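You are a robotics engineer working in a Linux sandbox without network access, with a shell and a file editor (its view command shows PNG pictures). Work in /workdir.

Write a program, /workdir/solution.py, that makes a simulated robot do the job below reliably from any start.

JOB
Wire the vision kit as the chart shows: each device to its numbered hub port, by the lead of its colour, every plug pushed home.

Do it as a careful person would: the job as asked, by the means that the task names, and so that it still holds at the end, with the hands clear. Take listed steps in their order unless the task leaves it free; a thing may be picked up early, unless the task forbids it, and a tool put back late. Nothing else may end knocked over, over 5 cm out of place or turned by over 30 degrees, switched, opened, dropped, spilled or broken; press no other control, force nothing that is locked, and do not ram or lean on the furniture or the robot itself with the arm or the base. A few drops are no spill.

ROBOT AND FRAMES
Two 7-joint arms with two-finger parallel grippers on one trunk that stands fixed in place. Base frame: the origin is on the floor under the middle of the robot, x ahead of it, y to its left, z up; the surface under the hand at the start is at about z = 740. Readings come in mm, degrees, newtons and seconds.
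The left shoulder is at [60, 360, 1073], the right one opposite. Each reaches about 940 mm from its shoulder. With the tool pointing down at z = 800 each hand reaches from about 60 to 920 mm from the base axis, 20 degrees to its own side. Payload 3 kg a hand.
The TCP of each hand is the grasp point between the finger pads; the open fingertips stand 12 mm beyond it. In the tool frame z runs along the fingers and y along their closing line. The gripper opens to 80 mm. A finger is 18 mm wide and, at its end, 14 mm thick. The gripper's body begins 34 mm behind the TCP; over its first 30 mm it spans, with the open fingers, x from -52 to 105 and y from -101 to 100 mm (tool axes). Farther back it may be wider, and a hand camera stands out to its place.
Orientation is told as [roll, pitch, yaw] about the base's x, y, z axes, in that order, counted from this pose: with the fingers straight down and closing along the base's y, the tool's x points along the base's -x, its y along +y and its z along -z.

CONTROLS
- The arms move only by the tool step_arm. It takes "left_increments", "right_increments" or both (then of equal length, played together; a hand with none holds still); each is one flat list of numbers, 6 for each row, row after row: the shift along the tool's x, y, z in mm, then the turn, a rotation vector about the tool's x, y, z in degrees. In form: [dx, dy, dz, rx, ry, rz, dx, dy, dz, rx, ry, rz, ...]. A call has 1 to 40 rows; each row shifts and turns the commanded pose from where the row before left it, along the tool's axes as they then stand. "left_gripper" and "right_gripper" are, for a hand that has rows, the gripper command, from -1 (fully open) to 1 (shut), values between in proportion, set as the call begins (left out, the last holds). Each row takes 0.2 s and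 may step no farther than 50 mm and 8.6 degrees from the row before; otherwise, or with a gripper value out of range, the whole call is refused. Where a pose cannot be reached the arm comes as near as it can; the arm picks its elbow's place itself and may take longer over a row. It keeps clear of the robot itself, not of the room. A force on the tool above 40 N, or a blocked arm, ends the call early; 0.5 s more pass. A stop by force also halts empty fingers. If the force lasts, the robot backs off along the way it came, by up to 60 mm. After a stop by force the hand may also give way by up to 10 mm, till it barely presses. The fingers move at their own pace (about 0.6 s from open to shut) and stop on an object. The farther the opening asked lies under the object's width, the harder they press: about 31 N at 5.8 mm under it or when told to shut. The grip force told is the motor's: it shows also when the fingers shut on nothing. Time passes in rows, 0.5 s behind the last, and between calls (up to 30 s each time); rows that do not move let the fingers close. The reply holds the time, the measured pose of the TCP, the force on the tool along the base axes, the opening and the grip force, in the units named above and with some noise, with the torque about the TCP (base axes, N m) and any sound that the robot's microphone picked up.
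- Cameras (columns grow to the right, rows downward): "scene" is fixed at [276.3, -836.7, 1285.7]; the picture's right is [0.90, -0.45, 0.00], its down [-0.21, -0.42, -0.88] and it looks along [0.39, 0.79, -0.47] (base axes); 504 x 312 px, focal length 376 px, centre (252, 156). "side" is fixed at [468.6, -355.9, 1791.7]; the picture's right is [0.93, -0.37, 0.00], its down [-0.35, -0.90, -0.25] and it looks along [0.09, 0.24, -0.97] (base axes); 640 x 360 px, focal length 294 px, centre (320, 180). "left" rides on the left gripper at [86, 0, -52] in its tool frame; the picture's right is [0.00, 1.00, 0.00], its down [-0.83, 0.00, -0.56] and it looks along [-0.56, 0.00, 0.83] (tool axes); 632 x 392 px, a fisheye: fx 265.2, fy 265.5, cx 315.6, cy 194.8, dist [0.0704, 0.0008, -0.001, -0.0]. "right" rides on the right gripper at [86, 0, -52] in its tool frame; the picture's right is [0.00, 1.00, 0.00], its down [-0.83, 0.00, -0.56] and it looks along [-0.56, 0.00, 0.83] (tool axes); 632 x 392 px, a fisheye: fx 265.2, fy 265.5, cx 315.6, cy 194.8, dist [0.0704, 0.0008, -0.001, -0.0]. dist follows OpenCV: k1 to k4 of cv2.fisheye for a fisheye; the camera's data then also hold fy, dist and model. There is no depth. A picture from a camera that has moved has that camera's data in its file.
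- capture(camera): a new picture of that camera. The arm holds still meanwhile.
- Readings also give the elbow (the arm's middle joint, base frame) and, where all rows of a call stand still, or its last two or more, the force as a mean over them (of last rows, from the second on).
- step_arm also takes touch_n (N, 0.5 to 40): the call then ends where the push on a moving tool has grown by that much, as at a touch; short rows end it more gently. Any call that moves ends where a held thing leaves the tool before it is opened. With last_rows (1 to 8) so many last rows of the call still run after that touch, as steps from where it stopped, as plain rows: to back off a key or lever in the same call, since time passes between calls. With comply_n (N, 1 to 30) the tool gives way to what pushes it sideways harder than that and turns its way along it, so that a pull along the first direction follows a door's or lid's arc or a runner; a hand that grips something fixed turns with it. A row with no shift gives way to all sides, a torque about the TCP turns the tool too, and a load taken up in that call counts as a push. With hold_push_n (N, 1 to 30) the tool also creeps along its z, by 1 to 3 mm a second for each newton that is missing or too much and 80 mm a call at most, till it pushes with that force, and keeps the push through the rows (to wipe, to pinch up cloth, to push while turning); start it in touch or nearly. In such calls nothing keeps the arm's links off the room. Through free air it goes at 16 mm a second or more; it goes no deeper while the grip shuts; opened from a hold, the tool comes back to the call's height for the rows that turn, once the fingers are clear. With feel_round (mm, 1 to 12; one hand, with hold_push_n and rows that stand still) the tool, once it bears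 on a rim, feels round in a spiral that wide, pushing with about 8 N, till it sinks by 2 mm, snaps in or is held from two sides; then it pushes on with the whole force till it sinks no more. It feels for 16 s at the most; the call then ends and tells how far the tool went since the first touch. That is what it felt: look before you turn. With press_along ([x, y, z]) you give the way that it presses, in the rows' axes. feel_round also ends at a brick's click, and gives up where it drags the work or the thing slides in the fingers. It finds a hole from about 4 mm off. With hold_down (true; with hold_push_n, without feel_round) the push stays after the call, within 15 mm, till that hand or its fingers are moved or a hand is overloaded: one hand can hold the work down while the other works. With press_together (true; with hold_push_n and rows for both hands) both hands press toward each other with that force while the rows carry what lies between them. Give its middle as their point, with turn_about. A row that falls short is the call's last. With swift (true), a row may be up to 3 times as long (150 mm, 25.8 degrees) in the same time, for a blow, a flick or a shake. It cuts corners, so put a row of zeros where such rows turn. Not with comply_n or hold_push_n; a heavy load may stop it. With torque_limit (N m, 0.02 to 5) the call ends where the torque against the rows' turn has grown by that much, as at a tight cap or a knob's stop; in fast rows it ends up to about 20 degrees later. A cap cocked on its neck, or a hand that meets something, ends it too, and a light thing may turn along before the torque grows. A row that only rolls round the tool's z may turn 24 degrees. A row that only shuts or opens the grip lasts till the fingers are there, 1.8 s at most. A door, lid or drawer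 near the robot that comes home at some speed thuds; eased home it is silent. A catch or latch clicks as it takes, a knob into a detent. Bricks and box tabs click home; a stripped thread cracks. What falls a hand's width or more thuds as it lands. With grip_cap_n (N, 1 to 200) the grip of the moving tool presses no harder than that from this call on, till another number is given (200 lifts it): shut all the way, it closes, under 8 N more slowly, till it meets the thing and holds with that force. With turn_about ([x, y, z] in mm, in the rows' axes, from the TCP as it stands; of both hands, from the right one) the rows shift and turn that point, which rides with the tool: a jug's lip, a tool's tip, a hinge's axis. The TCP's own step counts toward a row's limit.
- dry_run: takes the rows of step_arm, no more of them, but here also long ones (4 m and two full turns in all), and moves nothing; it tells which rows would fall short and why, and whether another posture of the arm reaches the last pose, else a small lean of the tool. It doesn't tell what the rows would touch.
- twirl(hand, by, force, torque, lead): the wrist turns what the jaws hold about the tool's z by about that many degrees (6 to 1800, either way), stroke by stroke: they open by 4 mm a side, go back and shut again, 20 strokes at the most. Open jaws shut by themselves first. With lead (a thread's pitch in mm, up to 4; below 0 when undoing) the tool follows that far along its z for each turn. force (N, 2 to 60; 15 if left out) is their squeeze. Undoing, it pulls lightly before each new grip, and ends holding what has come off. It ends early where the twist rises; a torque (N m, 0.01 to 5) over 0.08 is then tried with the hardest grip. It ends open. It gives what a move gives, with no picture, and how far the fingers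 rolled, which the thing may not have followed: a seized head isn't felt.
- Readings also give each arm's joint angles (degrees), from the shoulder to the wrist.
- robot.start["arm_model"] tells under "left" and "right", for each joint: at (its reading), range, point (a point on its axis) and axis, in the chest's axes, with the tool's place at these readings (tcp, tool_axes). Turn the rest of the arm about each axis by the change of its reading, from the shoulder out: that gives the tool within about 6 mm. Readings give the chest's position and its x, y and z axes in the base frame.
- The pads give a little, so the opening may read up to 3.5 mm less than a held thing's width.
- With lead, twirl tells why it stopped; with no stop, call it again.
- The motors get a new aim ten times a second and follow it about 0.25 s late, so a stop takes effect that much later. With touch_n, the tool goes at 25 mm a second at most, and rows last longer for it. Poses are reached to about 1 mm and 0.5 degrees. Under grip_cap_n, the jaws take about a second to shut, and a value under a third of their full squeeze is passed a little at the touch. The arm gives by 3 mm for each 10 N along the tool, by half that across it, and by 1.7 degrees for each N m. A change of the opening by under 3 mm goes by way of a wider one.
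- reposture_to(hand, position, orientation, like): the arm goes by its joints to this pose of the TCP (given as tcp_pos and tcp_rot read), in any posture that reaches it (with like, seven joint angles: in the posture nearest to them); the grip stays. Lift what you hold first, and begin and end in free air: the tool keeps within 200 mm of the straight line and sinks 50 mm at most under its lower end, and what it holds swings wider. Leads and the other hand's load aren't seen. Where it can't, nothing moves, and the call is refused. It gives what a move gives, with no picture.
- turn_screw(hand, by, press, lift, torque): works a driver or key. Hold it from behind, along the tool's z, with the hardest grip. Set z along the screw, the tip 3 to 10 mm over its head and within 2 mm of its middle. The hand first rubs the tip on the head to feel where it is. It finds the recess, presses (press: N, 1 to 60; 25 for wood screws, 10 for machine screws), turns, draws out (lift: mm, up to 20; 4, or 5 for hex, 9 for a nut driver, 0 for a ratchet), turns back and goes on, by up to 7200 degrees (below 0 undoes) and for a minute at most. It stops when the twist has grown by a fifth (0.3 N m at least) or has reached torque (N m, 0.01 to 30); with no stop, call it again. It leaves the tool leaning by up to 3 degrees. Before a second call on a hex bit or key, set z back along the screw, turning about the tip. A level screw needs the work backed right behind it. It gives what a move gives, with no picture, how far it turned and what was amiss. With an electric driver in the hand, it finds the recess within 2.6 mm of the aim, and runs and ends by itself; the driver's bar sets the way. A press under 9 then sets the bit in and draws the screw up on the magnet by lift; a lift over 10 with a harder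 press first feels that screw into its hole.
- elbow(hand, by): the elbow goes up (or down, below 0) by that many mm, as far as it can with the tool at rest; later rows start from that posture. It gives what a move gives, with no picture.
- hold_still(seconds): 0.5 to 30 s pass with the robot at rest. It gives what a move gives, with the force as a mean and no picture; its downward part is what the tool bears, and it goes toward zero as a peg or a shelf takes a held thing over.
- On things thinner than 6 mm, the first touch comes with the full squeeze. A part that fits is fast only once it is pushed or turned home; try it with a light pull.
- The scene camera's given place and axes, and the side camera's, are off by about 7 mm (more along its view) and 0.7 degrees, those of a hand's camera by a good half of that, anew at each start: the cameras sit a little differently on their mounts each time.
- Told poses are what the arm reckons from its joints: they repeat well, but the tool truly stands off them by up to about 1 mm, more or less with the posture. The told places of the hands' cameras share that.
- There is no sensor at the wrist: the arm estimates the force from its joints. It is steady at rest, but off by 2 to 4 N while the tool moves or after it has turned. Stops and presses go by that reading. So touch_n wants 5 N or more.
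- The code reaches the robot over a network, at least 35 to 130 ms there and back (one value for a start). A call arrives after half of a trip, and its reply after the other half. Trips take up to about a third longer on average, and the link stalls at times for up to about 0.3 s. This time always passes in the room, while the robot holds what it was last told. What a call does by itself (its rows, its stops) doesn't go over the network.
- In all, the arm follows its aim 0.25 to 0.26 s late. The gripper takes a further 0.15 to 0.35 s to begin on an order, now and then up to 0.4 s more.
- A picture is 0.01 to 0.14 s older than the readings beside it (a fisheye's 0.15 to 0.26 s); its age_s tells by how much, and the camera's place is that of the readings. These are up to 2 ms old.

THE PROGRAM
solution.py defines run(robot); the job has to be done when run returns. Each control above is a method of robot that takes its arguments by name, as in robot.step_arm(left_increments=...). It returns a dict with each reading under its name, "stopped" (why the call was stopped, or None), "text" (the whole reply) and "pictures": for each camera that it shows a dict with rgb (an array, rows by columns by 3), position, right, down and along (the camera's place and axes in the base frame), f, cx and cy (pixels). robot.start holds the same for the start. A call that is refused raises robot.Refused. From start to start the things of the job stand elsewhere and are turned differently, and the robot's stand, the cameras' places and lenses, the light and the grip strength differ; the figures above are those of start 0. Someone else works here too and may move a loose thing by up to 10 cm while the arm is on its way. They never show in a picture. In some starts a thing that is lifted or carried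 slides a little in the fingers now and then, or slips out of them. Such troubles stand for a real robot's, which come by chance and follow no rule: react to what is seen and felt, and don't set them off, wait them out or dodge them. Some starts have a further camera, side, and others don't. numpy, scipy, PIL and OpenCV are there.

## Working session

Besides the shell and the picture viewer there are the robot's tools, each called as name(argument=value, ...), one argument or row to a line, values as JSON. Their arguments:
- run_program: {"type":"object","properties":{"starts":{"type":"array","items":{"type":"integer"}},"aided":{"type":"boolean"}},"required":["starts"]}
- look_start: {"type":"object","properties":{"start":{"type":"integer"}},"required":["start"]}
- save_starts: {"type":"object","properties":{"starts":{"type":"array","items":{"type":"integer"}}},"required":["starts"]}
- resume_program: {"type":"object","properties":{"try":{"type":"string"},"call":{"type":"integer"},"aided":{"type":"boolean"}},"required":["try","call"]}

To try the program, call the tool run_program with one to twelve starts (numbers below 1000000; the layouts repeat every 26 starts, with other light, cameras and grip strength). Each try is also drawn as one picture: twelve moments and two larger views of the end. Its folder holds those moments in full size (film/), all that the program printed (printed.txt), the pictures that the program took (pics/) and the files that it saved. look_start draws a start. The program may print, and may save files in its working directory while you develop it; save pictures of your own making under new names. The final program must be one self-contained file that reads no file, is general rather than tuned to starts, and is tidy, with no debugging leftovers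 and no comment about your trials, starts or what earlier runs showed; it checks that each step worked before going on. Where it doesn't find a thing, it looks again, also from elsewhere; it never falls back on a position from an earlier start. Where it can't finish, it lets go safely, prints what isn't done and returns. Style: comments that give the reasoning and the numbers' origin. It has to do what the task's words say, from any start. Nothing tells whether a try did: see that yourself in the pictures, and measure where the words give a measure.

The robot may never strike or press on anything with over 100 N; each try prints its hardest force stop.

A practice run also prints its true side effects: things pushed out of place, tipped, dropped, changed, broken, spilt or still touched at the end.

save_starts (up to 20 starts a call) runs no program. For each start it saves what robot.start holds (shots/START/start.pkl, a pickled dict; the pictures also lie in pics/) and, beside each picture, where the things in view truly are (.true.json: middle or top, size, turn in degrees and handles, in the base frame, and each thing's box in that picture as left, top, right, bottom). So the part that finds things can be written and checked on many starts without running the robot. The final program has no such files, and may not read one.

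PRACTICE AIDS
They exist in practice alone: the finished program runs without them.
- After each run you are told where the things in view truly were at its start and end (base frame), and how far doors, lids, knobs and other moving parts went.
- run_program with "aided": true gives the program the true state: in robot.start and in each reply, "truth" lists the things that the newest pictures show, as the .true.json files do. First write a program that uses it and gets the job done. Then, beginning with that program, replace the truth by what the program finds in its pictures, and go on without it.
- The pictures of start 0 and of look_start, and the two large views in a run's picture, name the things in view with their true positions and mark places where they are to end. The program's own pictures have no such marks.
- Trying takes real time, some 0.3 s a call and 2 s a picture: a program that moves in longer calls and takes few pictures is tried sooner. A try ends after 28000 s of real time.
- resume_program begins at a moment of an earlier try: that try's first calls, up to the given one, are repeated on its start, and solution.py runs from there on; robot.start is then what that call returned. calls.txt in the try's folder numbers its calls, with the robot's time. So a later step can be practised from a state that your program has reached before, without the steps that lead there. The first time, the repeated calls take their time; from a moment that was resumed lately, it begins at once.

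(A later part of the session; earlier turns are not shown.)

View /workdir/runs/049_start91229/film.png

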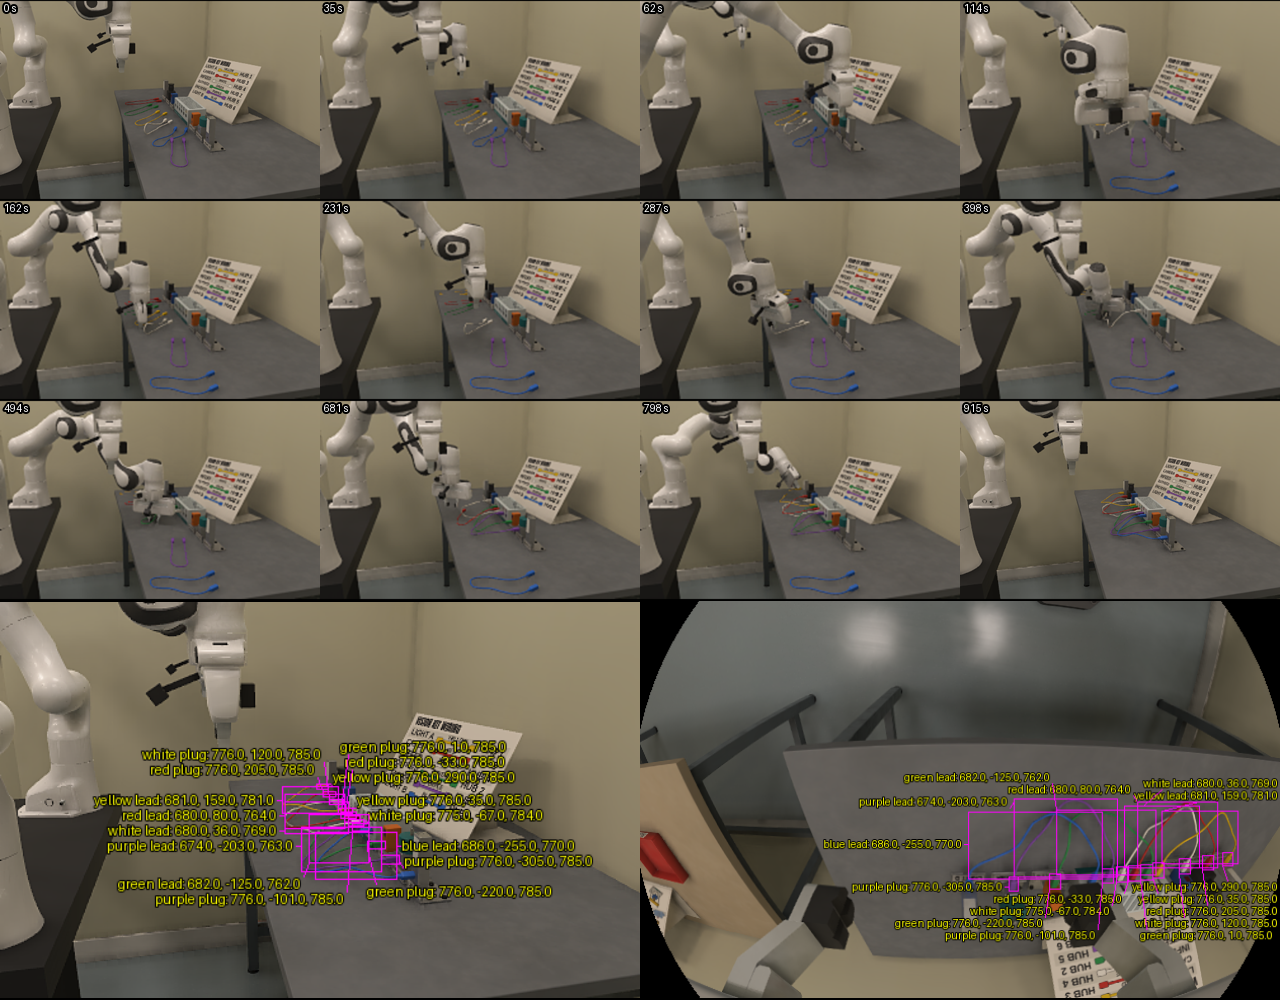

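```bash
cd /workdir; cat dev/src/40_kit.py dev/src/50_chart.py
```

```text
# --------------------------------------------------------------------------------------------
# Finding the kit and calibrating the cameras
# --------------------------------------------------------------------------------------------

def locate_kit(views):
    """The kit's frame, to about 1 cm, in the frame that the views use. None if it isn't seen.

    The outfeed sensor is the only orange thing; the row is turned and shifted about it till
    the blue sensor, the hub's teal stripe and the encoder's teal drum fall into place too.
    """
    sensor = lattice((8, 26), (-7, 7), (40, 72))
    marks = [("orange", sensor + DEVICES["OUTFEED"] * Y), ("blue", sensor + DEVICES["INFEED"] * Y),
             ("teal", lattice([0], np.linspace(-100, 100, 11), [8])),
             ("teal", lattice((15, 43), (-14, 14), [74]) + DEVICES["ENCODER"] * Y)]
    maps = [{tint: blur(view.tinted(tint), 2) for tint, _ in marks} for view in views]
    shifts = lattice(np.arange(-24, 25, 3), np.arange(-18, 19, 3), [0])
    best, best_score = None, 0.5
    for seer in views:
        for patch in blobs(seer.tinted("orange"), 30)[:3]:
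            spot = seer.at_height(patch.mean(0).astype(int), 60.0)
            for yaw in np.arange(-60, 60.1, 1.0):
                axes = turn(yaw * Z)
                origins = spot - axes @ [17, DEVICES["OUTFEED"], 60] + shifts
                places = [(tint, origins[:, None] + points @ axes.T) for tint, points in marks]
                hits = np.array([[sample(tints[tint], view.project(points)).mean(1)
                                  for view, tints in zip(views, maps)] for tint, points in places])
                scores = (hits.max(1) + hits.mean(1)).mean(0) / 2
                if scores.max() > best_score:
                    best, best_score = Pose(origins[scores.argmax()], axes), scores.max()
    return best


def pad_edges(opening):
    """Points on the four straight edges that outline each pad, and each edge's direction."""
    points, along = [], []
    for side, edge in itertools.product((1, -1), PAD_EDGES):
        first, last = (edge + opening / 2 * Y) * [1, side, 1]
        for share in np.linspace(0.2, 0.8, 7):
            points.append(first + share * (last - first))
            along.append(side * unit(last - first))
    return np.array(points), np.array(along)


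def find_pads(views):
    """Where the black pads' edges lie in pictures taken at one opening.

    Returns the edge points in the told camera's frame, their pixels and the outward normals.
    """
    view = views[0]
    # The pads stay while the background changes, so the brightest of all views isolates them.
    image = np.log(blur(np.max([v.brightness for v in views], axis=0), 0.7) + 8)
    to_camera = view.told_camera.inverse() @ view.told_tool
    points, along = pad_edges(view.opening)
    ahead, points = to_camera.outer(points + along), to_camera.outer(points)
    normals = unit(view.lens.project(ahead) - view.lens.project(points)) @ [[0, -1], [1, 0]]
    shifts = lattice(np.arange(-12, 12.1, 0.8), np.arange(-12, 12.1, 0.8), np.arange(-20, 21, 2))
    pixels = view.lens.project(points - shifts[:, None])
    contrast = sample(image, pixels + 2 * normals) - sample(image, pixels - 2 * normals)
    pixels = pixels[np.minimum(contrast, 0.6).mean(1).argmax()]
    offsets = np.arange(-3.5, 3.6, 0.25)
    profiles = np.exp(sample(image, pixels[:, None] + offsets[:, None] * normals[:, None]))
    rise = np.maximum(np.gradient(profiles, axis=1), 0) ** 2 + 1e-9
    return points, pixels + normals * (rise @ offsets / rise.sum(1))[:, None], normals


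def find_socket(view, socket, within):
    """The pixel of an empty socket's middle, looked for within so many mm; None if not seen."""
    scale = 3    # pixels per mm
    centre = np.array([0, SOCKETS[socket], SOCKET_Z])
    if unit(centre - view.camera.at)[0] < 0.6:
        return None
    # A black hole of 3 mm radius in a metal rim; the hub's ports have a dark ring around that.
    reach, shades = (11, [0, 0.6, 0.2, 1]) if socket in PORTS else (6, [0, 1, 0.8, 0.8])
    radius = np.hypot(*np.mgrid[(slice(-reach * scale, reach * scale + 1),) * 2]) / scale
    pattern = blur(np.take(shades, np.digitize(radius, [3, 4, 8.5])), 0.5 * scale)
    half = within + reach
    face = view.flattened(centre + half * (Y + Z), -Y / scale, -Z / scale,
                          (2 * half * scale + 1,) * 2)
    match = cv2.matchTemplate(face, pattern, cv2.TM_CCOEFF_NORMED)
    fine = cv2.resize(match, None, fx=5, fy=5, interpolation=cv2.INTER_CUBIC)
    _, score, _, peak = cv2.minMaxLoc(blur(fine, 3))
    right, down = (np.array(peak) - 2) / 5 / scale - within
    return view.project(centre - right * Y - down * Z) if score > 0.7 else None


def calibrate(hand, views):
    """Fit the camera's mount and the kit's frame to the pads and the sockets. True if they fit.

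    The pads tie the camera to the fingers; the sockets, seen from several places, fix its
    angles and the kit's place.
    """
    pad_points, pad_pixels, normals = find_pads(views)
    for within in (14, 4):
        seen = [(view, [0, SOCKETS[socket], SOCKET_Z], pixel)
                for view in views for socket in SOCKETS
                if (pixel := find_socket(view, socket, within)) is not None]
        if len(seen) < 8:
            return False

        def frames(v, kit=hand.kit):
            return Pose(v[:3], turn(v[3:6])), kit @ Pose(v[6:9], turn([v[9], 0, v[10]]))

        def errors(v):
            mount, kit = frames(v)
            sockets = [hand.lens.project((view.told_camera @ mount).inner(kit.outer(at))) - pixel
                       for view, at, pixel in seen]
            pads = ((hand.lens.project(mount.inner(pad_points)) - pad_pixels) * normals).sum(1)
            # The mount's angles are off by about 0.4 degrees, and the table is level.
            return np.concatenate([*sockets, pads, v[3:6], 3 * v[9:10]])

        fit = least_squares(errors, np.zeros(11), loss="soft_l1", f_scale=0.4)
        hand.mount, hand.kit = frames(fit.x)
    sockets, pads = np.split(np.abs(fit.fun[:-4]), [2 * len(seen)])
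    log("calibrated", hand.name, len(seen), fit.x[:6], hand.kit.at, Pose().turn_to(hand.kit), np.median(sockets), np.median(pads))  #DEV
    return np.median(sockets) < 0.5 and np.median(pads) < 0.5


# --------------------------------------------------------------------------------------------
# Reading the chart
# --------------------------------------------------------------------------------------------

# The chart's type is a bold Helvetica. OpenCV's letters are near enough once they have its
# widths, but its digits are not, so they are given as strokes: x, y pairs, 100 high.
LETTER_WIDTHS = {" ": 20, "I": 20, "L": 68, "F": 70, "E": 76, "T": 78, "A": 92, "O": 95, "M": 96}
DIGIT_STROKES = {
    "1": (10, 24, 36, 8, 36, 92, 8, 92, 62, 92),
    "2": (9, 27, 15, 14, 33, 8, 51, 13, 57, 28, 48, 46, 18, 72, 8, 92, 60, 92),
    "3": (9, 22, 33, 8, 50, 13, 55, 30, 30, 48, 50, 54, 58, 70, 51, 87, 30, 92, 8, 76),
    "4": (48, 92, 48, 8, 6, 72, 62, 72),
    "5": (57, 8, 15, 8, 11, 48, 33, 39, 52, 47, 58, 66, 51, 85, 30, 92, 8, 78),
    "6": (55, 19, 38, 8, 19, 14, 9, 48, 14, 80, 34, 92, 53, 84, 58, 66, 52, 48, 36, 43, 12, 56)}


def printed(text):
    """The text as the chart would print it."""
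    line = []
    for character in text:
        if character in DIGIT_STROKES:
            stroke = np.int32(DIGIT_STROKES[character]).reshape(-1, 2)
            glyph = cv2.polylines(np.zeros((100, 67), np.uint8), [stroke], False, 1, 17)
        else:
            glyph = cv2.putText(np.zeros((160, 160), np.uint8), character, (20, 120),
                                cv2.FONT_HERSHEY_SIMPLEX, 4, 1, 17)
            left, top, width, height = cv2.boundingRect(glyph)
            glyph = cv2.resize(glyph[top:top + height + 1, left:left + width + 1],
                               (LETTER_WIDTHS.get(character, 83), 100))
        line += [glyph, np.zeros((100, 13), np.uint8)]
    return np.hstack(line)


def lettering(ink):
    """A line of print, cut to its ink and brought to one size."""
    def extent(profile, share):
        inked = np.flatnonzero(profile >= share * profile.max())
        return slice(inked[0], inked[-1] + 1)

    ink = ink[extent(ink.mean(1), 0.4)]
    ink = ink[:, extent(ink.max(0), 0.55)]
    return cv2.resize(ink.astype(np.float32), (100, 20), interpolation=cv2.INTER_AREA)


def read_words(fields, words):
    """Which of the words each field of dark print shows, and how well they match (up to 1).

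    The match is 0 if two fields could about as well be read the other way round.
    """
    def likeness(line, model):
        # The last character counts as much as the whole: only it tells HUB 3 from HUB 5.
        return np.mean([cv2.matchTemplate(np.pad(line, 2)[:, first:], model[:, first:],
                                          cv2.TM_CCOEFF_NORMED).max() for first in (0, 80)])

    lines = [lettering(np.clip(0.88 - field / (np.percentile(field, 85) + 1), 0, 1))
             for field in fields]
    models = [blur(lettering(printed(word)), 1) for word in words]
    match = np.array([[likeness(line, model) for model in models] for line in lines])
    order = linear_sum_assignment(-match)[1]
    chosen = np.diag(match[:, order])
    loss = chosen[:, None] - match[:, order]
    margin = (loss + loss.T + np.eye(len(words))).min()
    if chosen.mean() > 0.65: log("read", order, chosen.mean(), margin)  #DEV
    return [words[k] for k in order], chosen.mean() * (margin > 0.08)


def read_plates(views):
    """{name on a plate: the socket above that plate}, or None if they can't be read."""
    fields = []
    for y in DEVICES.values():
        view = min(views, key=lambda view, y=y: length(view.camera.at - y * Y))
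        # The print is 56 mm wide and runs from 10 to 22 mm above the table.
        fields.append(view.flattened(np.array([0, y + 30, 23.5]), -Y / 4, -Z / 4, (240, 60)))
    names, match = read_words(fields, list(DEVICES))
    return dict(zip(names, DEVICES)) if match > 0.55 else None


def chart_bars(view):
    """Both ends of each coloured lead drawn on the chart, top one first.

    They are given on an upright plane 1 mm before the camera, where straight lines are straight.
    """
    bars = {}
    for colour in COLOURS:
        if colour not in TINTS:
            continue
        for patch in blobs(widened(view.tinted(colour), 2), 150):
            rays = view.rays(patch[view.tinted(colour)[patch[:, 1], patch[:, 0]]])
            flat = rays[:, 1:] / np.maximum(rays[:, :1], 0.1)
            _, (long, wide), (along, _) = np.linalg.svd(flat - flat.mean(0), full_matrices=False)
            behind_kit = view.at_height(patch, 0.0)[:, 0].min() > 120
            if behind_kit and long > 6 * wide and abs(along[0]) > 0.8:
                along = along * np.sign(-along[0])
                ends = np.percentile((flat - flat.mean(0)) @ along, [1, 99])
                bars[colour] = flat.mean(0) + ends[:, None] * along
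                break
    return dict(sorted(bars.items(), key=lambda bar: -bar[1][:, 1].mean()))


def read_chart(view):
    """{colour: (device, port)} as the chart shows it, or None if it can't be read here.

    Each row holds a device's name, a drawn lead and a port. The five coloured leads give the
    chart's perspective; the white one has no tint, so its row is tried in every place.
    """
    bars = chart_bars(view)
    if len(bars) < len(COLOURS) - 1:
        return None
    best, best_match = None, 0.7
    for white_row in range(len(COLOURS)):
        colours = list(bars)
        colours.insert(white_row, "white")
        ends = [(end, colours.index(colour)) for colour in bars for end in (0.0, 1.0)]
        warp, _ = cv2.findHomography(np.array(ends), np.concatenate(list(bars.values())))
        if warp is None:
            continue

        def column(left, right, warp=warp):
            """Every row's field between these places, counted in lengths of the drawn lead."""
            for row in range(len(COLOURS)):
                grid = np.meshgrid(np.arange(left, right, 0.004), row + np.arange(-0.62, 0.3, 0.02))
                rays = np.insert(cv2.perspectiveTransform(np.dstack(grid), warp), 0, 1, 2)
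                yield sample(view.brightness, view.project(view.camera.at + rays))

        if white_row == 2: view.fields = list(column(-0.85, -0.04)) + list(column(1.04, 1.68))  #DEV
        devices, device_match = read_words(column(-0.85, -0.04), list(DEVICES))
        ports, port_match = read_words(column(1.04, 1.68), list(PORTS))
        if min(device_match, port_match) > best_match:
            best = dict(zip(colours, zip(devices, ports)))
            best_match = min(device_match, port_match)
    return best
```

```bash
cd /workdir; grep -v '#DEV$' dev/src/60_leads.py
```

```text
# --------------------------------------------------------------------------------------------
# Seeing the leads
# --------------------------------------------------------------------------------------------

# A plug as three convex pieces: the body with its 1.5 mm bevels, the boot, and the cord's start.
BODY_CORNERS = np.vstack([signs * (PLUG_HALF - 1.5 + 1.5 * np.eye(3))
                          for signs in itertools.product((-1, 1), repeat=3)])
RING = np.array([turn(angle * X) @ Y for angle in range(0, 360, 30)])
PLUG_PIECES = [BODY_CORNERS, np.concatenate([5 * RING - 12 * X, 3 * RING + BOOT_END * X]),
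               np.concatenate([CORD_RADIUS * RING + x * X for x in (-15, -45)])]
# Points well inside a plug, and just outside it.
PLUG_CORE = np.concatenate([lattice(range(-10, 11, 4), (-4, 4), [0]),
                            lattice(range(-31, -14, 2), [0], [0])])
PLUG_HALO = np.concatenate([lattice((-8, 0, 8), (-12, 12), [0]), lattice([20], (-5, 0, 5), [0]),
                            lattice((-28, -23), (-8, 8), [0]), [[26, 0, 0]]])

# pose: where the plug lies; cord: the way its cord runs from the boot, a point every 5 mm.
Plug = namedtuple("Plug", "pose cord")


def plug_pose(at, yaw, pitch=0.0):
    return Pose(at, turn(yaw * Z) @ turn(-pitch * Y))


def seated_plug(socket):
    return Plug(Pose(seat_of(socket)), None)


def depths_in(views, colour, points):
    return np.array([view.depth_in(colour, points) for view in views])


def centre_line(views, colour):
    """Points along the middle of a lead, and its radius at each.

    Each pixel on the middle of its outline is followed along its ray to the height at which
    the other views see the lead's middle too.
    """
    heights = np.arange(CORD_RADIUS, 75, 1.5)
    found = [np.zeros((0, 4))]
    for view in views:
        depth = view.evidence(colour).depth
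        crest = (depth > 0.6) & (cv2.morphologyEx(depth, cv2.MORPH_TOPHAT, np.ones((3, 3))) > 0.3)
        pixels = np.argwhere(crest)[::2, ::-1]
        if len(pixels) == 0:
            continue
        points = np.stack([view.at_height(pixels, z) for z in heights], 1)
        radii = depth[pixels[:, 1], pixels[:, 0]][:, None] * view.pixel_size(points)
        seen = depths_in([other for other in views if other is not view], colour, points)
        misses = np.nan_to_num(np.clip(np.minimum(radii, 6.5) - seen, 0, 8), nan=1.2).mean(0)
        # What no other view confirms is taken to lie on the table, as most of a lead does.
        misses[:, 1:] += 9 * np.isnan(seen).all(0)[:, 1:]
        best = np.arange(len(pixels)), (misses + 0.015 * heights).argmin(1)
        found.append(np.column_stack([points[best], radii[best]])[misses[best] < 2])
    found = np.concatenate(found)
    x, y, _, radius = found.T
    # The chart, with its drawn leads, stands behind the middle of the row.
    found = found[(x > -BENCH_DEPTH) & (x < np.where(np.abs(y) < 330, 88, 200)) & (np.abs(y) < 630)
                  & (radius < 14)]
    return found[:, :3], found[:, 3]


def plug_likeness(views, colour, places, axes):
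    """How much a plug with these axes is seen at each place: 1 at best, about 0.3 on a cord."""
    def filled(points):
        seen = depths_in(views, colour, places[:, None] + points @ axes.T)
        return np.nan_to_num(np.clip(np.fmin.reduce(seen) / 2 + 0.5, 0, 1), nan=0.5).mean(1)

    return 2 * filled(PLUG_CORE) - filled(PLUG_HALO) - 1


def outside_plug(view, pose, pixels):
    """How many mm the pixels lie outside the outline of a plug at that pose."""
    distances = []
    for piece in PLUG_PIECES:
        corners = view.project(pose.outer(piece))
        hull = corners[cv2.convexHull(np.float32(corners), returnPoints=False)[:, 0]]
        outward = unit(np.roll(hull, -1, 0) - hull) @ [[0, -1], [1, 0]]
        distances.append((pixels @ outward.T - (hull * outward).sum(1)).max(1))
    return np.min(distances, axis=0) * view.pixel_size(pose.at)


def fit_plug(views, colour, pose):
    """Shift and turn a plug till its outline lies on the lead's edge in all views."""
    edges = []
    for view in views:
        depth, blind = view.evidence(colour)
        pixels = np.argwhere((np.abs(depth) < 0.6) & ~widened(blind, 1))[:, ::-1]
        pixels = pixels[length(pixels - view.project(pose.at)) * view.pixel_size(pose.at) < 28]
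        edges.append((view, pixels, depth[pixels[:, 1], pixels[:, 0]] * view.pixel_size(pose.at)))

    def errors(v, lying):
        # v[5] takes up an outline that is seen a little too wide or too narrow all round.
        misses = [outside_plug(view, plug_pose(v[:3], *v[3:5]), pixels) + depth - v[5]
                  for view, pixels, depth in edges]
        flat = np.repeat([0.5 * (v[2] - lying), 0.1 * v[4]], 40) if lying else [0.1 * v[4]]
        return np.concatenate([*misses, flat, [0.1 * (v[2] - pose.at[2]), 2 * v[5]]])

    def fitted(guess, tolerance, lying=None):
        return least_squares(errors, guess, args=[lying], loss="cauchy", f_scale=tolerance,
                             x_scale=[1, 1, 2, 5, 8, 0.5], max_nfev=12, ftol=2e-3).x

    v = fitted([*pose.at, heading(pose.axes[:, 0]), 0, 0], 1.5)
    # The shaded foot of a plug is often missed, which makes it seem up to 5 mm too high.
    lying = None
    for z in (PLUG_HALF[2], SOCKET_Z):
        if -9 < v[2] - z < 6 and abs(v[4]) < 10:
            lying, v[2], v[4] = z, z, 0
    v = fitted(v, 0.8, lying)
    return plug_pose(v[:3], *v[3:5])


def follow_cord(points, pose):
    """The cord behind a plug, as far as it can be followed; it may be hidden for 25 mm."""
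    cord, way, unseen = [pose.outer(BOOT_END * X)], -pose.axes[:, 0], 0
    # Heights are measured less well than places, so they count less.
    squash = np.array([1, 1, 0.3])
    while unseen <= 5 and len(cord) < CORD_LENGTH / 5:
        ahead = cord[-1] + 5 * way
        near = points[length((points - ahead) * squash) < 4 + unseen]
        unseen = 0 if len(near) else unseen + 1
        if len(near):
            aside = np.median(near, axis=0) - ahead
            ahead = ahead + aside - (aside @ way) * way
        cord.append(ahead)
        way = unit(way + unit((cord[-1] - cord[max(len(cord) - 3, 0)]) * squash))
    return np.array(cord[:len(cord) - unseen])


class Lead:
    """One lead as a few views show it."""

    def __init__(self, views, colour):
        self.views, self.colour = views, colour
        self.points, self.radii = centre_line(views, colour)

    @cached_property
    def bits(self):
        """The points with their radii. A lead gives a dense line; lone points are mismatches."""
        dense = cKDTree(self.points).query_ball_point(self.points, 6, return_length=True) > 3
        return np.column_stack([self.points, np.clip(self.radii, CORD_RADIUS, PLUG_HALF[1])])[dense]

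    def shows_height(self, at):
        """Whether at least two views would show a cord that stood up at that place."""
        return np.isfinite(depths_in(self.views, self.colour, at[None] + 30 * Z)).sum() > 1

    def lies_under(self, colour):
        """Whether most views show that other lead running over this one's cord."""
        if not self.plugs:
            return False
        cord = np.concatenate([np.linspace(plug.cord[:-1], plug.cord[1:], 6).reshape(-1, 3)
                               for plug in self.plugs])
        return (depths_in(self.views, colour, cord) > 1).any(1).mean() > 0.5

    def fills(self, socket):
        """Whether a plug of this lead sticks in that socket, or the views can't tell."""
        depths = depths_in(self.views, self.colour, seat_of(socket) + PLUG_CORE)
        return np.sum(depths < -2) <= np.sum(depths > 0) / 2

    @cached_property
    def plugs(self):
        """The plugs that lie about loose: at most two."""
        seats = np.array([seat_of(socket) for socket in SOCKETS])
        thick = self.points[np.argsort(-self.radii)[:np.sum(self.radii > 4.8)]]
        thick = thick[length(thick[:, None] - seats).min(1) > 22]
        nudges = lattice((-8, -4, 0, 4, 8), (-3, 0, 3), [0])
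        found = []
        while len(thick):
            group = length((thick - thick[0]) * [1, 1, 0.5]) < 12
            spot, thick = np.median(thick[group], axis=0), thick[~group]
            tries = []
            for yaw in range(0, 360, 15):
                pose = plug_pose(spot, yaw)
                scores = plug_likeness(self.views, self.colour, pose.outer(nudges), pose.axes)
                tries.append((scores.max(), pose @ Pose(nudges[scores.argmax()])))
            score, pose = max(tries, key=lambda tried: tried[0])
            if score > 0.25:
                pose = fit_plug(self.views, self.colour, pose)
                score, = plug_likeness(self.views, self.colour, pose.at[None], pose.axes)
                found.append((score, pose))
                thick = thick[(np.abs(pose.inner(thick)) > PLUG_HALF + [6, 0, 10]).any(1)]
        plugs = []
        for score, pose in sorted(found, key=lambda tried: -tried[0]):
            new = all(length(pose.at - plug.pose.at) > 11 for plug in plugs)
            if score > 0.5 and new and length(pose.at - seats).min() > 15:
                plugs.append(Plug(pose, follow_cord(self.points, pose)))
        return plugs[:2]
```

```bash
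cd /workdir; grep -v '#DEV$' dev/src/70_plan.py
```

```text
# --------------------------------------------------------------------------------------------
# Choosing an action
# --------------------------------------------------------------------------------------------

CARRY_Z = 80.0      # a held plug clears the seated ones and their cords, which are 52 mm high
AISLE_X = -70.0     # the hand, facing the kit, can run along the row here
SWEEP_Z = 200.0     # a trailing cord clears what lies on the table
ARC = 370.0         # a hanging lead's length from plug to plug; its middle stays a little bent
HANG_Z = ARC + 70   # a lead that hangs from one plug clears the wired cords
TRAIL = 280.0       # how far aside the twin of a plug at SWEEP_Z trails, on a sagging cord
STAND_OFF = 17.0    # from the seat to where a plug is lowered: its pin, and 7.5 mm of doubt
RELEASE_OPENING = 20.0    # frees a plug, and still fits between its neighbours at the hub
SPAN = ARC - 20     # the farthest that a plug is taken from its seated twin
MIDDLE = 34         # which of a followed cord's points, 5 mm apart, is the lead's middle
SIDE_LIMIT = 570.0  # no plug is laid nearer than this to the table's ends, at 640

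# Where a lead can wait for its turn, by its device's y: the place where its plugs touch down,
# and where its middle is then drawn to. That is 250 mm off, so that its legs trail taut.
LANES = {340: ((0, 535), (-250, 535)),
         255: ((-50, 290), (-255, 425)),
         170: ((-50, 120), (-255, 255))}

# pose and opening of the hand; held: the plug's pose in the tool frame, None for a cord.
Grasp = namedtuple("Grasp", "cost hand pose opening held")
# route: the hand's poses after the grasp; socket: where they lead, None for the table;
# release: the opening to let go with; action: the name of the method that made the plan.
Plan = namedtuple("Plan", "cost plug grasp route socket release action",
                  defaults=[None, RELEASE_OPENING, None])
# hoist: whether the whole lead is lifted by the plug, rather than its twin left to trail.
Task = namedtuple("Task", "cost plug socket hoist")


def cheapest(choices):
    return min(filter(None, choices), key=lambda choice: choice.cost, default=None)


def lowest(tilt):
    """The TCP's height with the fingertips 1.4 mm above the table, clear of the arm's error."""
    return 1.4 + FINGERTIP * np.cos(np.radians(tilt)) + 9 * abs(np.sin(np.radians(tilt)))


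def jaw_boxes(opening):
    """The fingers and the room that they sweep as they shut."""
    boxes = finger_boxes(opening)[1::2]
    boxes[:, 0, 1] = -boxes[:, 1, 1]
    return boxes


def along(poses, shift=12, angle=8):
    """Closely spaced poses on the way through these."""
    return [step for first, last in itertools.pairwise(poses)
            for step in first.steps_to(last, shift, angle)]


def cord_heading(plug, k):
    """The way toward the plug at the k-th point of its cord."""
    return heading(plug.cord[k - 2] - plug.cord[k + 2])


def knee(plug):
    """Where the plug's stiff leg meets the lead's middle bend, 150 mm down the cord."""
    cord = np.vstack([plug.pose.at, plug.cord[:31]])
    return cord[-1] + unit(cord[-1] - cord[0]) * 5 * (32 - len(cord))


def is_left(plug, plugs):
    """Whether this plug must go to the left of its twin if the lead is not to curl.

    Followed from the left plug, the cord bends counterclockwise. If too little of it is seen,
    the plugs' own places decide.
    """
    def bend(end):
        cord = np.vstack([end.pose.at, end.cord[:55:3]])
        return wrap(np.diff(heading(np.diff(cord, axis=0)))).sum()

    score = bend(plug)
    for twin in plugs:
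        if twin is not plug:
            left = plug.pose.axes[:, 1] + twin.pose.axes[:, 1] + Y / 2
            splay = wrap(heading(plug.pose.axes[:, 0]) - heading(twin.pose.axes[:, 0]))
            score += splay - bend(twin) + 40 * np.sign((plug.pose.at - twin.pose.at) @ left)
    return score > 0


def spine(plug, cord_points):
    """Points along a plug and the first stretch of its cord, with the radius at each."""
    axis = plug.pose.outer(lattice(range(-20, 21, 5), [0], [0]))
    points = np.vstack([axis, plug.cord[:cord_points]])
    radii = np.where(length(points - plug.pose.at) < 8, PLUG_HALF[1], CORD_RADIUS)
    return np.column_stack([points, radii])


class Clutter:
    """Bits of lead that the hand has to mind."""

    def __init__(self, *bits):
        bits = np.vstack([np.zeros((0, 4)), *bits])
        self.points, self.radii = bits[:, :3], bits[:, 3]
        self.tree = cKDTree(bits[:, :2])

    def room(self, places):
        """The distance from places to the nearest bit, seen from above."""
        return self.tree.query(places[..., :2])[0]

    def pressed(self, pose, boxes, margin, depth=0.0):
        """How many bits the boxes push down by more than `depth` as they sink to the pose."""
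        near = self.tree.query_ball_point(pose.at[:2], 1.3 * np.abs(boxes[..., :2]).max() + 15)
        swollen = boxes + (self.radii[near] + margin)[:, None, None, None] * [[-1], [1]]
        enter, leave = ray_span(pose.inner(self.points[near])[:, None], -pose.axes[2], swollen)
        return np.sum((leave > np.maximum(enter, depth)).any(1))

    def lies_on(self, pose):
        """Whether a cord runs over the plug at that pose, so that it would be lifted too."""
        x, y, z = pose.inner(self.points).T
        return np.sum((x > BOOT_END) & (x < PLUG_HALF[0] + 4) & (np.abs(y) < 6) & (z > 4)) > 3


class Planner:
    """Finds the cheapest next action for one lead.

    Costs are weights, not measurements: 1 is a slight extra risk, 5 is one more action.
    """

    def __init__(self, job, leads, colour):
        self.job, self.colour = job, colour
        self.lead, self.shifts = leads[colour], job.shifts[colour]
        self.fixed = np.array([*KIT_BOXES, *(PLUG_BOX + seat_of(socket) for socket in job.seated)])
        self.anchors = [socket for socket in job.wiring[colour] if socket in job.seated]
        self.sockets = sorted(job.empty_sockets(colour), key=SOCKETS.get)
        self.plugs = self.lead.plugs[:len(self.sockets)]
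        self.others = [lead for lead in leads.values() if lead.colour != colour]
        self.other_bits = Clutter(*(lead.bits for lead in self.others))
        # A lead farther out that is wired already crosses this one's lane, and has left its own.
        device = job.wiring[colour][0]
        side = np.sign(DEVICES[device])
        farthest = max(side * DEVICES[name] for name in (device, *job.seated.keys() & DEVICES))
        self.lane = np.multiply(LANES[farthest], [1, side])

    def best(self):
        """Do what is due if that can be done well; else bring the lead to where it can."""
        plans = []
        if self.anchors:
            actions = {self.plug_in: 0, self.lay: 5, self.tow: 6}
            # Undoing a plug is the last resort, but comes nearer with each fruitless shift.
            if plan := self.hang_anew():
                plans.append(plan._replace(cost=16 - 2 * len(self.shifts)))
        elif self.colour in self.job.in_the_way:
            actions = {self.set_aside: 0, self.tow: 5, self.lay: 6}
        else:
            actions = {self.plug_in: 0, self.lay: 5, self.tow: 6,
                       self.set_aside: self.lifting_cost()}
        tasks = sorted(map(self.task, self.plugs), key=lambda task: task.cost)
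        for (action, cost), task in itertools.product(actions.items(), tasks):
            cost += tasks[0].cost if action == self.set_aside else task.cost
            cost += 2 * self.shifts.count(action.__name__)    # what didn't help is not repeated
            if all(plan.cost > cost for plan in plans) and (plan := action(task)):
                plans.append(plan._replace(cost=plan.cost + cost, action=action.__name__))
        return cheapest(plans)

    def make_way(self):
        """The plan to set the lead aside for another, if it can be taken well and has room."""
        if self.anchors or self.shifts or self.other_bits.room(np.linspace(*self.lane)).min() < 40:
            return None
        plan = cheapest(self.set_aside(self.task(plug)) for plug in self.plugs)
        return plan._replace(action="make_way") if plan and plan.cost < 4 else None

    def lifting_cost(self):
        """The cost of setting aside the lead whose turn it is, by what lies across it."""
        loose_ends = [len(self.job.empty_sockets(other.colour))
                      for other in self.others if self.lead.lies_under(other.colour)]
        if 0 in loose_ends:
            return 15    # lifted, its bend would hook the wired cord and pull that out
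        behind = any(plug.pose.at[0] > 10 and knee(plug)[0] > -40 for plug in self.plugs)
        if (behind or 2 in loose_ends) and not self.shifts:
            return -4    # dragged, it would snag on the devices or take the loose lead along
        return 7

    def twin_side(self, socket):
        """Which way along y the lead's other socket lies."""
        return np.sign(sum(SOCKETS[end] - SOCKETS[socket] for end in self.job.wiring[self.colour]))

    def task(self, plug):
        """Where that plug is to go, and how, so that its twin comes to lie in the open."""
        if self.anchors:
            return Task(0, plug, self.sockets[0], False)
        socket = self.sockets[1 if is_left(plug, self.plugs) else 0]
        goal, side = SOCKETS[socket], self.twin_side(socket)
        room = self.other_bits.room
        # A hoisted plug swings, so it may come down anywhere along this stretch.
        spots = lattice([-150], goal + side * np.arange(140, TRAIL, 20))
        tasks = [Task(2 + np.maximum(50 - room(spots), 0).mean() / 4, plug, socket, True)]
        for x, y, _ in (twin.pose.at for twin in self.plugs if twin is not plug):
            # The twin can trail if it lies in front of the kit, on the side where it belongs.
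            aside = side * (y - goal)
            if aside > 120 and x < (10 if aside < TRAIL else -10):
                spots = lattice([x], goal + side * np.linspace(min(aside, TRAIL), aside, 20))
                tasks.append(Task(max(35 - room(spots).min(), 0) / 8, plug, socket, False))
        return cheapest(tasks)

    def clutter(self, plug, cord_points=12):
        """All that lies about, without this plug and the first stretch of its cord."""
        stretch, own = Clutter(spine(plug, cord_points)), self.lead.bits
        bits = [own[stretch.room(own) > 8], *(lead.bits for lead in self.others)]
        for twin in (spine(twin, 20) for twin in self.plugs if twin is not plug):
            # Where the other end touches this one, one colour can't show which is on top.
            twin[:, 2] = np.maximum(twin[:, 2], plug.pose.at[2] + PLUG_HALF[2])
            bits += [twin[stretch.room(twin) <= 8]] * 3
        return Clutter(*bits)

    def fits(self, hand, poses, opening, margin=4.0):
        """Whether the arm reaches all poses, with the hand clear of the kit and seated plugs."""
        boxes = np.concatenate([HAND_BOXES, finger_boxes(opening)])
        return all(hand.reaches(pose) and gap(pose, boxes, self.fixed) >= margin for pose in poses)

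    def landing_cost(self, hand, pose, opening, clutter):
        """The cost of lowering the hand to the table at that pose; infinite if it can't be."""
        jaws = jaw_boxes(opening)
        if not self.fits(hand, [pose], opening):
            return np.inf
        caught = clutter.pressed(pose, jaws, 1.0) + clutter.pressed(pose, HAND_BOXES, 0, 20) / 3
        column = (pose.at_height(z) for z in range(35, 140, 20))
        if caught > 2 + self.job.daring or not self.fits(hand, column, opening):
            return np.inf
        return (caught / 3 + min(clutter.pressed(pose, jaws, 5.0) / 15, 1)
                + min(clutter.pressed(pose, HAND_BOXES, 0, 6) / 30, 1.5)
                + 0.7 * (not self.fits(hand, [pose], opening, 8.0)))

    def grasps(self, options, clutter):
        """Those of the (cost, pose, opening, held) options that a hand can take, cheapest first."""
        grasps = []
        for (cost, pose, opening, held), hand in itertools.product(options, self.job.hands):
            cost += self.landing_cost(hand, pose, opening, clutter)
            cost += 0.3 * (hand is not self.job.hand)
            # If a lead still lies where it was taken before, that grasp did no good.
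            cost += sum(1.5 + 1.5 * (length(pose.turn_to(tried)) < 8)
                        for tried in self.job.tried if length(pose.at - tried.at) < 10)
            if cost < np.inf:
                grasps.append(Grasp(cost, hand, pose, opening, held))
        return sorted(grasps, key=lambda grasp: grasp.cost)

    def plug_grasps(self, plug, clutter, tilts, facings, ahead):
        """Grasps after which the plug's middle lies so far ahead of the TCP.

        Shutting fingers turn a plug that lies askew, and it slides forward by 0 to 7 mm.
        """
        options = []
        yaw = heading(plug.pose.axes[:, 0])
        for tilt, facing, skew, play in itertools.product(
                tilts, facings, (0, -12, 12, -24, 24, -36, 36, -48, 48), (13, 7)):
            slide = np.interp(abs(skew), (12, 25, 35), (0, 2, 3.5))
            at = plug.pose.at - (ahead - slide) * turn(yaw * Z)[:, 0]
            at[2] = lowest(tilt) + max(at[2] - PLUG_HALF[2] - 0.5, 0)
            pose = tool_pose(at, yaw + facing + skew, tilt)
            square = plug_pose(at - (lowest(tilt) - PLUG_HALF[2]) * Z, yaw + skew) @ Pose(ahead * X)
            cost = abs(skew / 34) ** 3 + (wrap(yaw + facing + skew) / 110) ** 2 + 0.5 * (play < 10)
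            options.append((cost + 0.1 * tilts.index(tilt), pose,
                            2 * PLUG_HALF[1] + play + 0.42 * abs(skew), pose.inverse() @ square))
        return self.grasps(options, clutter)

    def seating(self, hand, held, socket):
        """The hand's pose when the held plug is home, or None if it doesn't fit there.

        At the tall lights the hand is rolled outward till its block passes beside them.
        """
        roll = -32 * np.sign(SOCKETS[socket]) * socket.startswith("LIGHT")
        home = Pose(seat_of(socket), turn(roll * X)) @ held.inverse()
        return home if self.fits(hand, [home], RELEASE_OPENING, 1.5) else None

    def plug_in(self, task):
        """Take the plug straight to its socket.

        With the fingers swung forward by 25 to 28 degrees the gripper stays behind the kit's
        face, and the camera still clears the table.
        """
        plug, socket, clutter = task.plug, task.socket, self.clutter(task.plug)
        if abs(plug.pose.axes[2, 0]) > 0.1 or (clutter.lies_on(plug.pose) and not self.job.daring):
            return None
        for tilt, ahead in ((25, 8.5), (28, 10.5)):
            best = None
            for grasp in self.plug_grasps(plug, clutter, [tilt], [0], ahead):
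                if best and best.cost <= grasp.cost:
                    break
                if home := self.seating(grasp.hand, grasp.held, socket):
                    best = cheapest([best, self.carrying(grasp, task, [], home)])
            if best:
                return best
        return None

    def hang_anew(self):
        """Pull the seated plug out and hoist the lead; that draws its twin out of any corner."""
        socket, grasp = self.anchors[0], self.job.seated[self.anchors[0]]
        task, out = Task(0, seated_plug(socket), socket, True), grasp.pose.shifted(-30 * X)
        return cheapest(self.carrying(grasp._replace(hand=hand), task, [out], grasp.pose)
                        for hand in (grasp.hand, *self.job.hands) if hand.reaches(grasp.pose))

    def paths(self, task, x, y):
        """Ways from above that place toward the task's socket, each with its cost.

        A hoisted lead is brought down in an arc, so that its other plug trails on a taut cord.
        A narrower arc is for an arm that can't reach so far aside.
        """
        goal, angles = SOCKETS[task.socket], np.radians([0, 22, 45, 67])
        if task.hoist:
            for width in (1.0, 0.85, 0.7, 0.55, 0.4):
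                aside = self.twin_side(task.socket) * width * ARC * (1 - np.sin(angles))
                arc = zip(AISLE_X - 30 * np.cos(angles), goal + aside,
                          CARRY_Z + (HANG_Z - CARRY_Z) * np.cos(angles))
                yield 4 * (1 - width), [(-120, y, HANG_Z), *arc]
        elif self.anchors:
            yield 0, [(min(x, AISLE_X), y, CARRY_Z)]
        else:
            yield 0, [(-110, y, SWEEP_Z), (-110, goal, SWEEP_Z)]

    def carrying(self, grasp, task, first, home):
        """The plan to carry the plug from the grasp, by the first poses, to before its socket."""
        start, ready = [grasp.pose, *first][-1], home.shifted(-STAND_OFF * X)
        for cost, places in self.paths(task, *start.at[:2]):
            places.append((AISLE_X, SOCKETS[task.socket], CARRY_Z))
            way = [start.at_height(min(places[0][2], TRAVEL_Z)),
                   *(Pose(at, grasp.held.axes.T) for at in places)]
            if self.fits(grasp.hand, along(way, 25), RELEASE_OPENING):
                route = [*first, *way, ready.at_height(CARRY_Z), ready]
                return Plan(grasp.cost + cost, task.plug, grasp, route, task.socket)
        return None

    def cord_grasps(self, plug, k, clutter):
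        """Grasps of the cord at its k-th point behind the plug, where no finger treads on it.

        A second strand above that point would come to lie on a finger's ledge.
        """
        at, yaw = plug.cord[k], cord_heading(plug, k)
        own, options = Clutter(self.lead.bits), []
        above = Clutter(self.lead.bits[own.points[:, 2] > at[2] + 12])
        for tilt, facing, skew in lattice((0, 12), (0, 180), (0, -25, 25, -45, 45)):
            pose = tool_pose([*at[:2], max(lowest(tilt), at[2])], yaw + facing + skew, tilt)
            opening = 18 + 0.35 * abs(skew)
            trodden = own.pressed(pose, finger_boxes(opening)[:2], 0.0)
            trapped = above.pressed(pose, jaw_boxes(opening)[:1], 0.0)
            options.append((abs(skew) / 50 + tilt / 30 + (wrap(yaw + facing + skew) / 130) ** 2
                            + min(trodden, 3) + min(trapped, 4), pose, opening, None))
        return self.grasps(options, clutter)

    def legs_heading(self, plug, k):
        """Where the legs stand out when the lead hangs by that point: to the inside of its bend."""
        around = self.lead.bits[:, :3] - plug.cord[k]
        inside, way = heading(around[length(around) < 70].sum(0)), cord_heading(plug, k)
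        return way + np.copysign(90, wrap(inside - way))

    def set_aside(self, task):
        """Lift the whole lead by its middle, or else by a plug, and lay it in its lane.

        Dragged there, it would hook the others. The hand draws back as it comes down, so that
        the plugs trail pointing at the kit and no loop stands up round a finger.
        """
        plug, (touch, end) = task.plug, self.lane
        # Each option: its cost, the grasp, the turn on the way, the height at which all hangs free.
        options = [(grasp.cost + abs(k - MIDDLE) / 3, grasp,
                    heading(touch - end) - self.legs_heading(plug, k), 215 + 5 * abs(k - MIDDLE))
                   for k in range(MIDDLE - 10, min(len(plug.cord) - 2, MIDDLE + 3))
                   for grasp in self.cord_grasps(plug, k, self.clutter(plug, k + 6))]
        for grasp in self.any_grasps(plug, self.clutter(plug)):
            angle = heading(end - touch) - heading((grasp.pose @ grasp.held).axes[:, 0])
            options += [(grasp.cost + 4 + abs(askew) / 60, grasp, angle + askew, HANG_Z - 70)
                        for askew in (0, -45, 45, -90, 90)]
        for cost, grasp, angle, hanging in sorted(options, key=lambda option: option[0]):
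            axes = turn(angle * Z) @ grasp.pose.axes
            # A bend that stood on edge would keep a kink if it were pressed right down.
            low = min(grasp.pose.at[2], lowest(25) if grasp.held else 28)
            route = [grasp.pose.at_height(hanging - 105), *(Pose(at, axes) for at in (
                (-140, grasp.pose.at[1], hanging + 45), (-140, touch[1], hanging + 45),
                (*touch, hanging + 15), (*(0.08 * touch + 0.92 * end), hanging / 2),
                (*end, low + 16), (*end, low)))]
            if self.fits(grasp.hand, along(route, 25), RELEASE_OPENING):
                return Plan(cost, plug, grasp, route, release=60)
        return None

    def spot_costs(self, socket, places, yaws, clutter):
        """How bad it would be to have the plug for that socket lie at these places and headings."""
        x, y, _ = places.T
        ways = np.column_stack([np.cos(np.radians(yaws)), np.sin(np.radians(yaws)), 0 * x])
        room = np.minimum(clutter.room(places - 8 * ways), clutter.room(places + 15 * ways) + 12)
        # The gripper is 204 mm wide: the more a plug points aside, the farther out it must lie.
        too_near = x + 45 + 0.7 * np.minimum(np.abs(yaws), 90)
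        costs = (np.maximum(40 - room, 0) / 6 + np.maximum(too_near, 0) / 15 + (yaws / 100) ** 2
                 + np.maximum(-170 - x, 0) / 25)
        for anchor in self.anchors:
            costs[length(places - seat_of(anchor)) > SPAN] = np.inf
        costs[np.abs(y) > SIDE_LIMIT] = np.inf
        seat = seat_of(socket)
        hands = [hand for hand in self.job.hands if hand.reaches(tool_pose(seat, 0, 25))]
        for k in np.flatnonzero(costs < np.inf):
            if not any(hand.reaches(tool_pose(places[k] - 25 * hand.side * Y, yaws[k] * 0.75, 25))
                       for hand in hands):
                costs[k] += 4 + abs(y[k] - seat[1]) / 60
        return costs

    def shift_costs(self, task, places, yaws, clutter):
        """The costs of shifting the plug there. If it sprang back before, it is to go farther."""
        shifts = length(places - task.plug.pose.at)
        too_short = 25 * (1 + min(len(self.shifts), 3)) - shifts
        return (self.spot_costs(task.socket, places, yaws, clutter)
                + np.maximum(too_short, 0) / 12 + shifts / 150)

    def shift(self, plug, clutter, options):
        """The cheapest of the (cost, grasp, shift, turn) options that can be carried out."""
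        wired = Clutter(*(lead.bits for lead in self.others
                          if not self.job.empty_sockets(lead.colour)))
        for cost, grasp, shift, angle in sorted(options, key=lambda option: option[0]):
            goal = Pose(grasp.pose.at + shift, turn(angle * Z) @ grasp.pose.axes)
            if cost + self.landing_cost(grasp.hand, goal, RELEASE_OPENING, clutter) == np.inf:
                continue
            # A cord that is towed across a wired one may scoop it up and pull its plugs out.
            crossed = (wired.pressed(pose.at_height(0), jaw_boxes(4), 0.0) > 2
                       for pose in along([grasp.pose, goal]))
            if not (grasp.held or self.job.daring) and any(crossed):
                continue
            # The lower a lead is carried, the less it lifts of what lies across it.
            for z in (25, 50, CARRY_Z):
                route = [grasp.pose.at_height(max(z, grasp.pose.at[2])), goal.at_height(z), goal]
                way = along(route[:2])
                loads = [pose @ grasp.held for pose in way if grasp.held]
                if (self.fits(grasp.hand, way, RELEASE_OPENING)
                        and all(gap(load, PLUG_BOX[None], self.fixed) > 0 for load in loads)
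                        and (z == CARRY_Z or all(clutter.pressed(pose, jaw_boxes(13), 2) < 3
                                                 for pose in way))):
                    return Plan(cost, plug, grasp, route)
        return None

    def any_grasps(self, plug, clutter):
        """A choice of grasps any way round, for a plug that is only to be shifted."""
        if abs(plug.pose.axes[2, 0]) > 0.6 or (clutter.lies_on(plug.pose) and not self.job.daring):
            return []
        grasps = self.plug_grasps(plug, clutter, [12, 25, 0], [0, 180], 4.0)
        return grasps[::len(grasps) // 8 + 1]

    def lay(self, task):
        """Lay the plug down where it is easier to take.

        However it is let go, a plug comes to point away from its knee, and one that is pushed
        toward the knee springs back.
        """
        clutter = self.clutter(task.plug)
        grasps = self.any_grasps(task.plug, clutter)
        places = lattice(range(-190, -50, 15), task.plug.pose.at[1] + np.arange(-300, 301, 15),
                         [PLUG_HALF[2]])
        legs = places - knee(task.plug)
        pushed = length(task.plug.pose.at - knee(task.plug)) - length(legs)
        costs = self.shift_costs(task, places, heading(legs), clutter) + np.maximum(pushed, 0) / 25
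        options = []
        for grasp, k in itertools.product(grasps, np.argsort(costs)[:150]):
            lying = grasp.pose @ grasp.held
            angle = wrap(heading(legs[k]) - heading(lying.axes[:, 0]))
            options += [(grasp.cost / 2 + costs[k] + abs(askew) / 30, grasp, places[k] - lying.at,
                         angle + askew) for askew in (0, -30, 30)]
        return self.shift(task.plug, clutter, options)

    def tow(self, task):
        """Draw a plug that the fingers can't get at into the open by its cord."""
        plug, plans = task.plug, []
        for k in range(3, min(len(plug.cord) - 2, 38), 3):
            at, clutter = plug.cord[k], self.clutter(plug, k + 10)
            grasps = self.cord_grasps(plug, k, clutter)
            if not grasps:
                continue
            leg = (plug.pose.at - at) * [1, 1, 0]
            asides, lengths = lattice(range(-90, 91, 15), (35, 55, 80, 110)).T
            shifts = np.array([turn(aside * Z) @ unit(-leg) for aside in asides]) * lengths[:, None]
            # The stiff leg trails like a rod: it swings in behind the pull along a tractrix.
            swings = asides - 2 * np.degrees(np.arctan(
                np.tan(np.radians(asides / 2)) * np.exp(-lengths / (length(leg) + 40))))
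            places = plug.pose.at - leg + shifts + [turn(swing * Z) @ leg for swing in swings]
            yaws = wrap(heading(plug.pose.axes[:, 0]) + swings)
            costs = (self.shift_costs(task, places, yaws, clutter) + (asides / 90) ** 2
                     + np.maximum(50 - BENCH_DEPTH - (at + shifts)[:, 0], 0) / 8)
            for anchor in self.anchors:
                # The rest of the cord must stay slack, or it pulls the seated plug out.
                costs[length(at + shifts - seat_of(anchor)) > CORD_LENGTH - 5 * k] = np.inf
            plans.append(self.shift(plug, clutter, [
                (grasp.cost + cost + k / 20, grasp, shift, swing)
                for grasp in grasps[:4] for cost, shift, swing in zip(costs, shifts, swings)]))
        return cheapest(plans)
```

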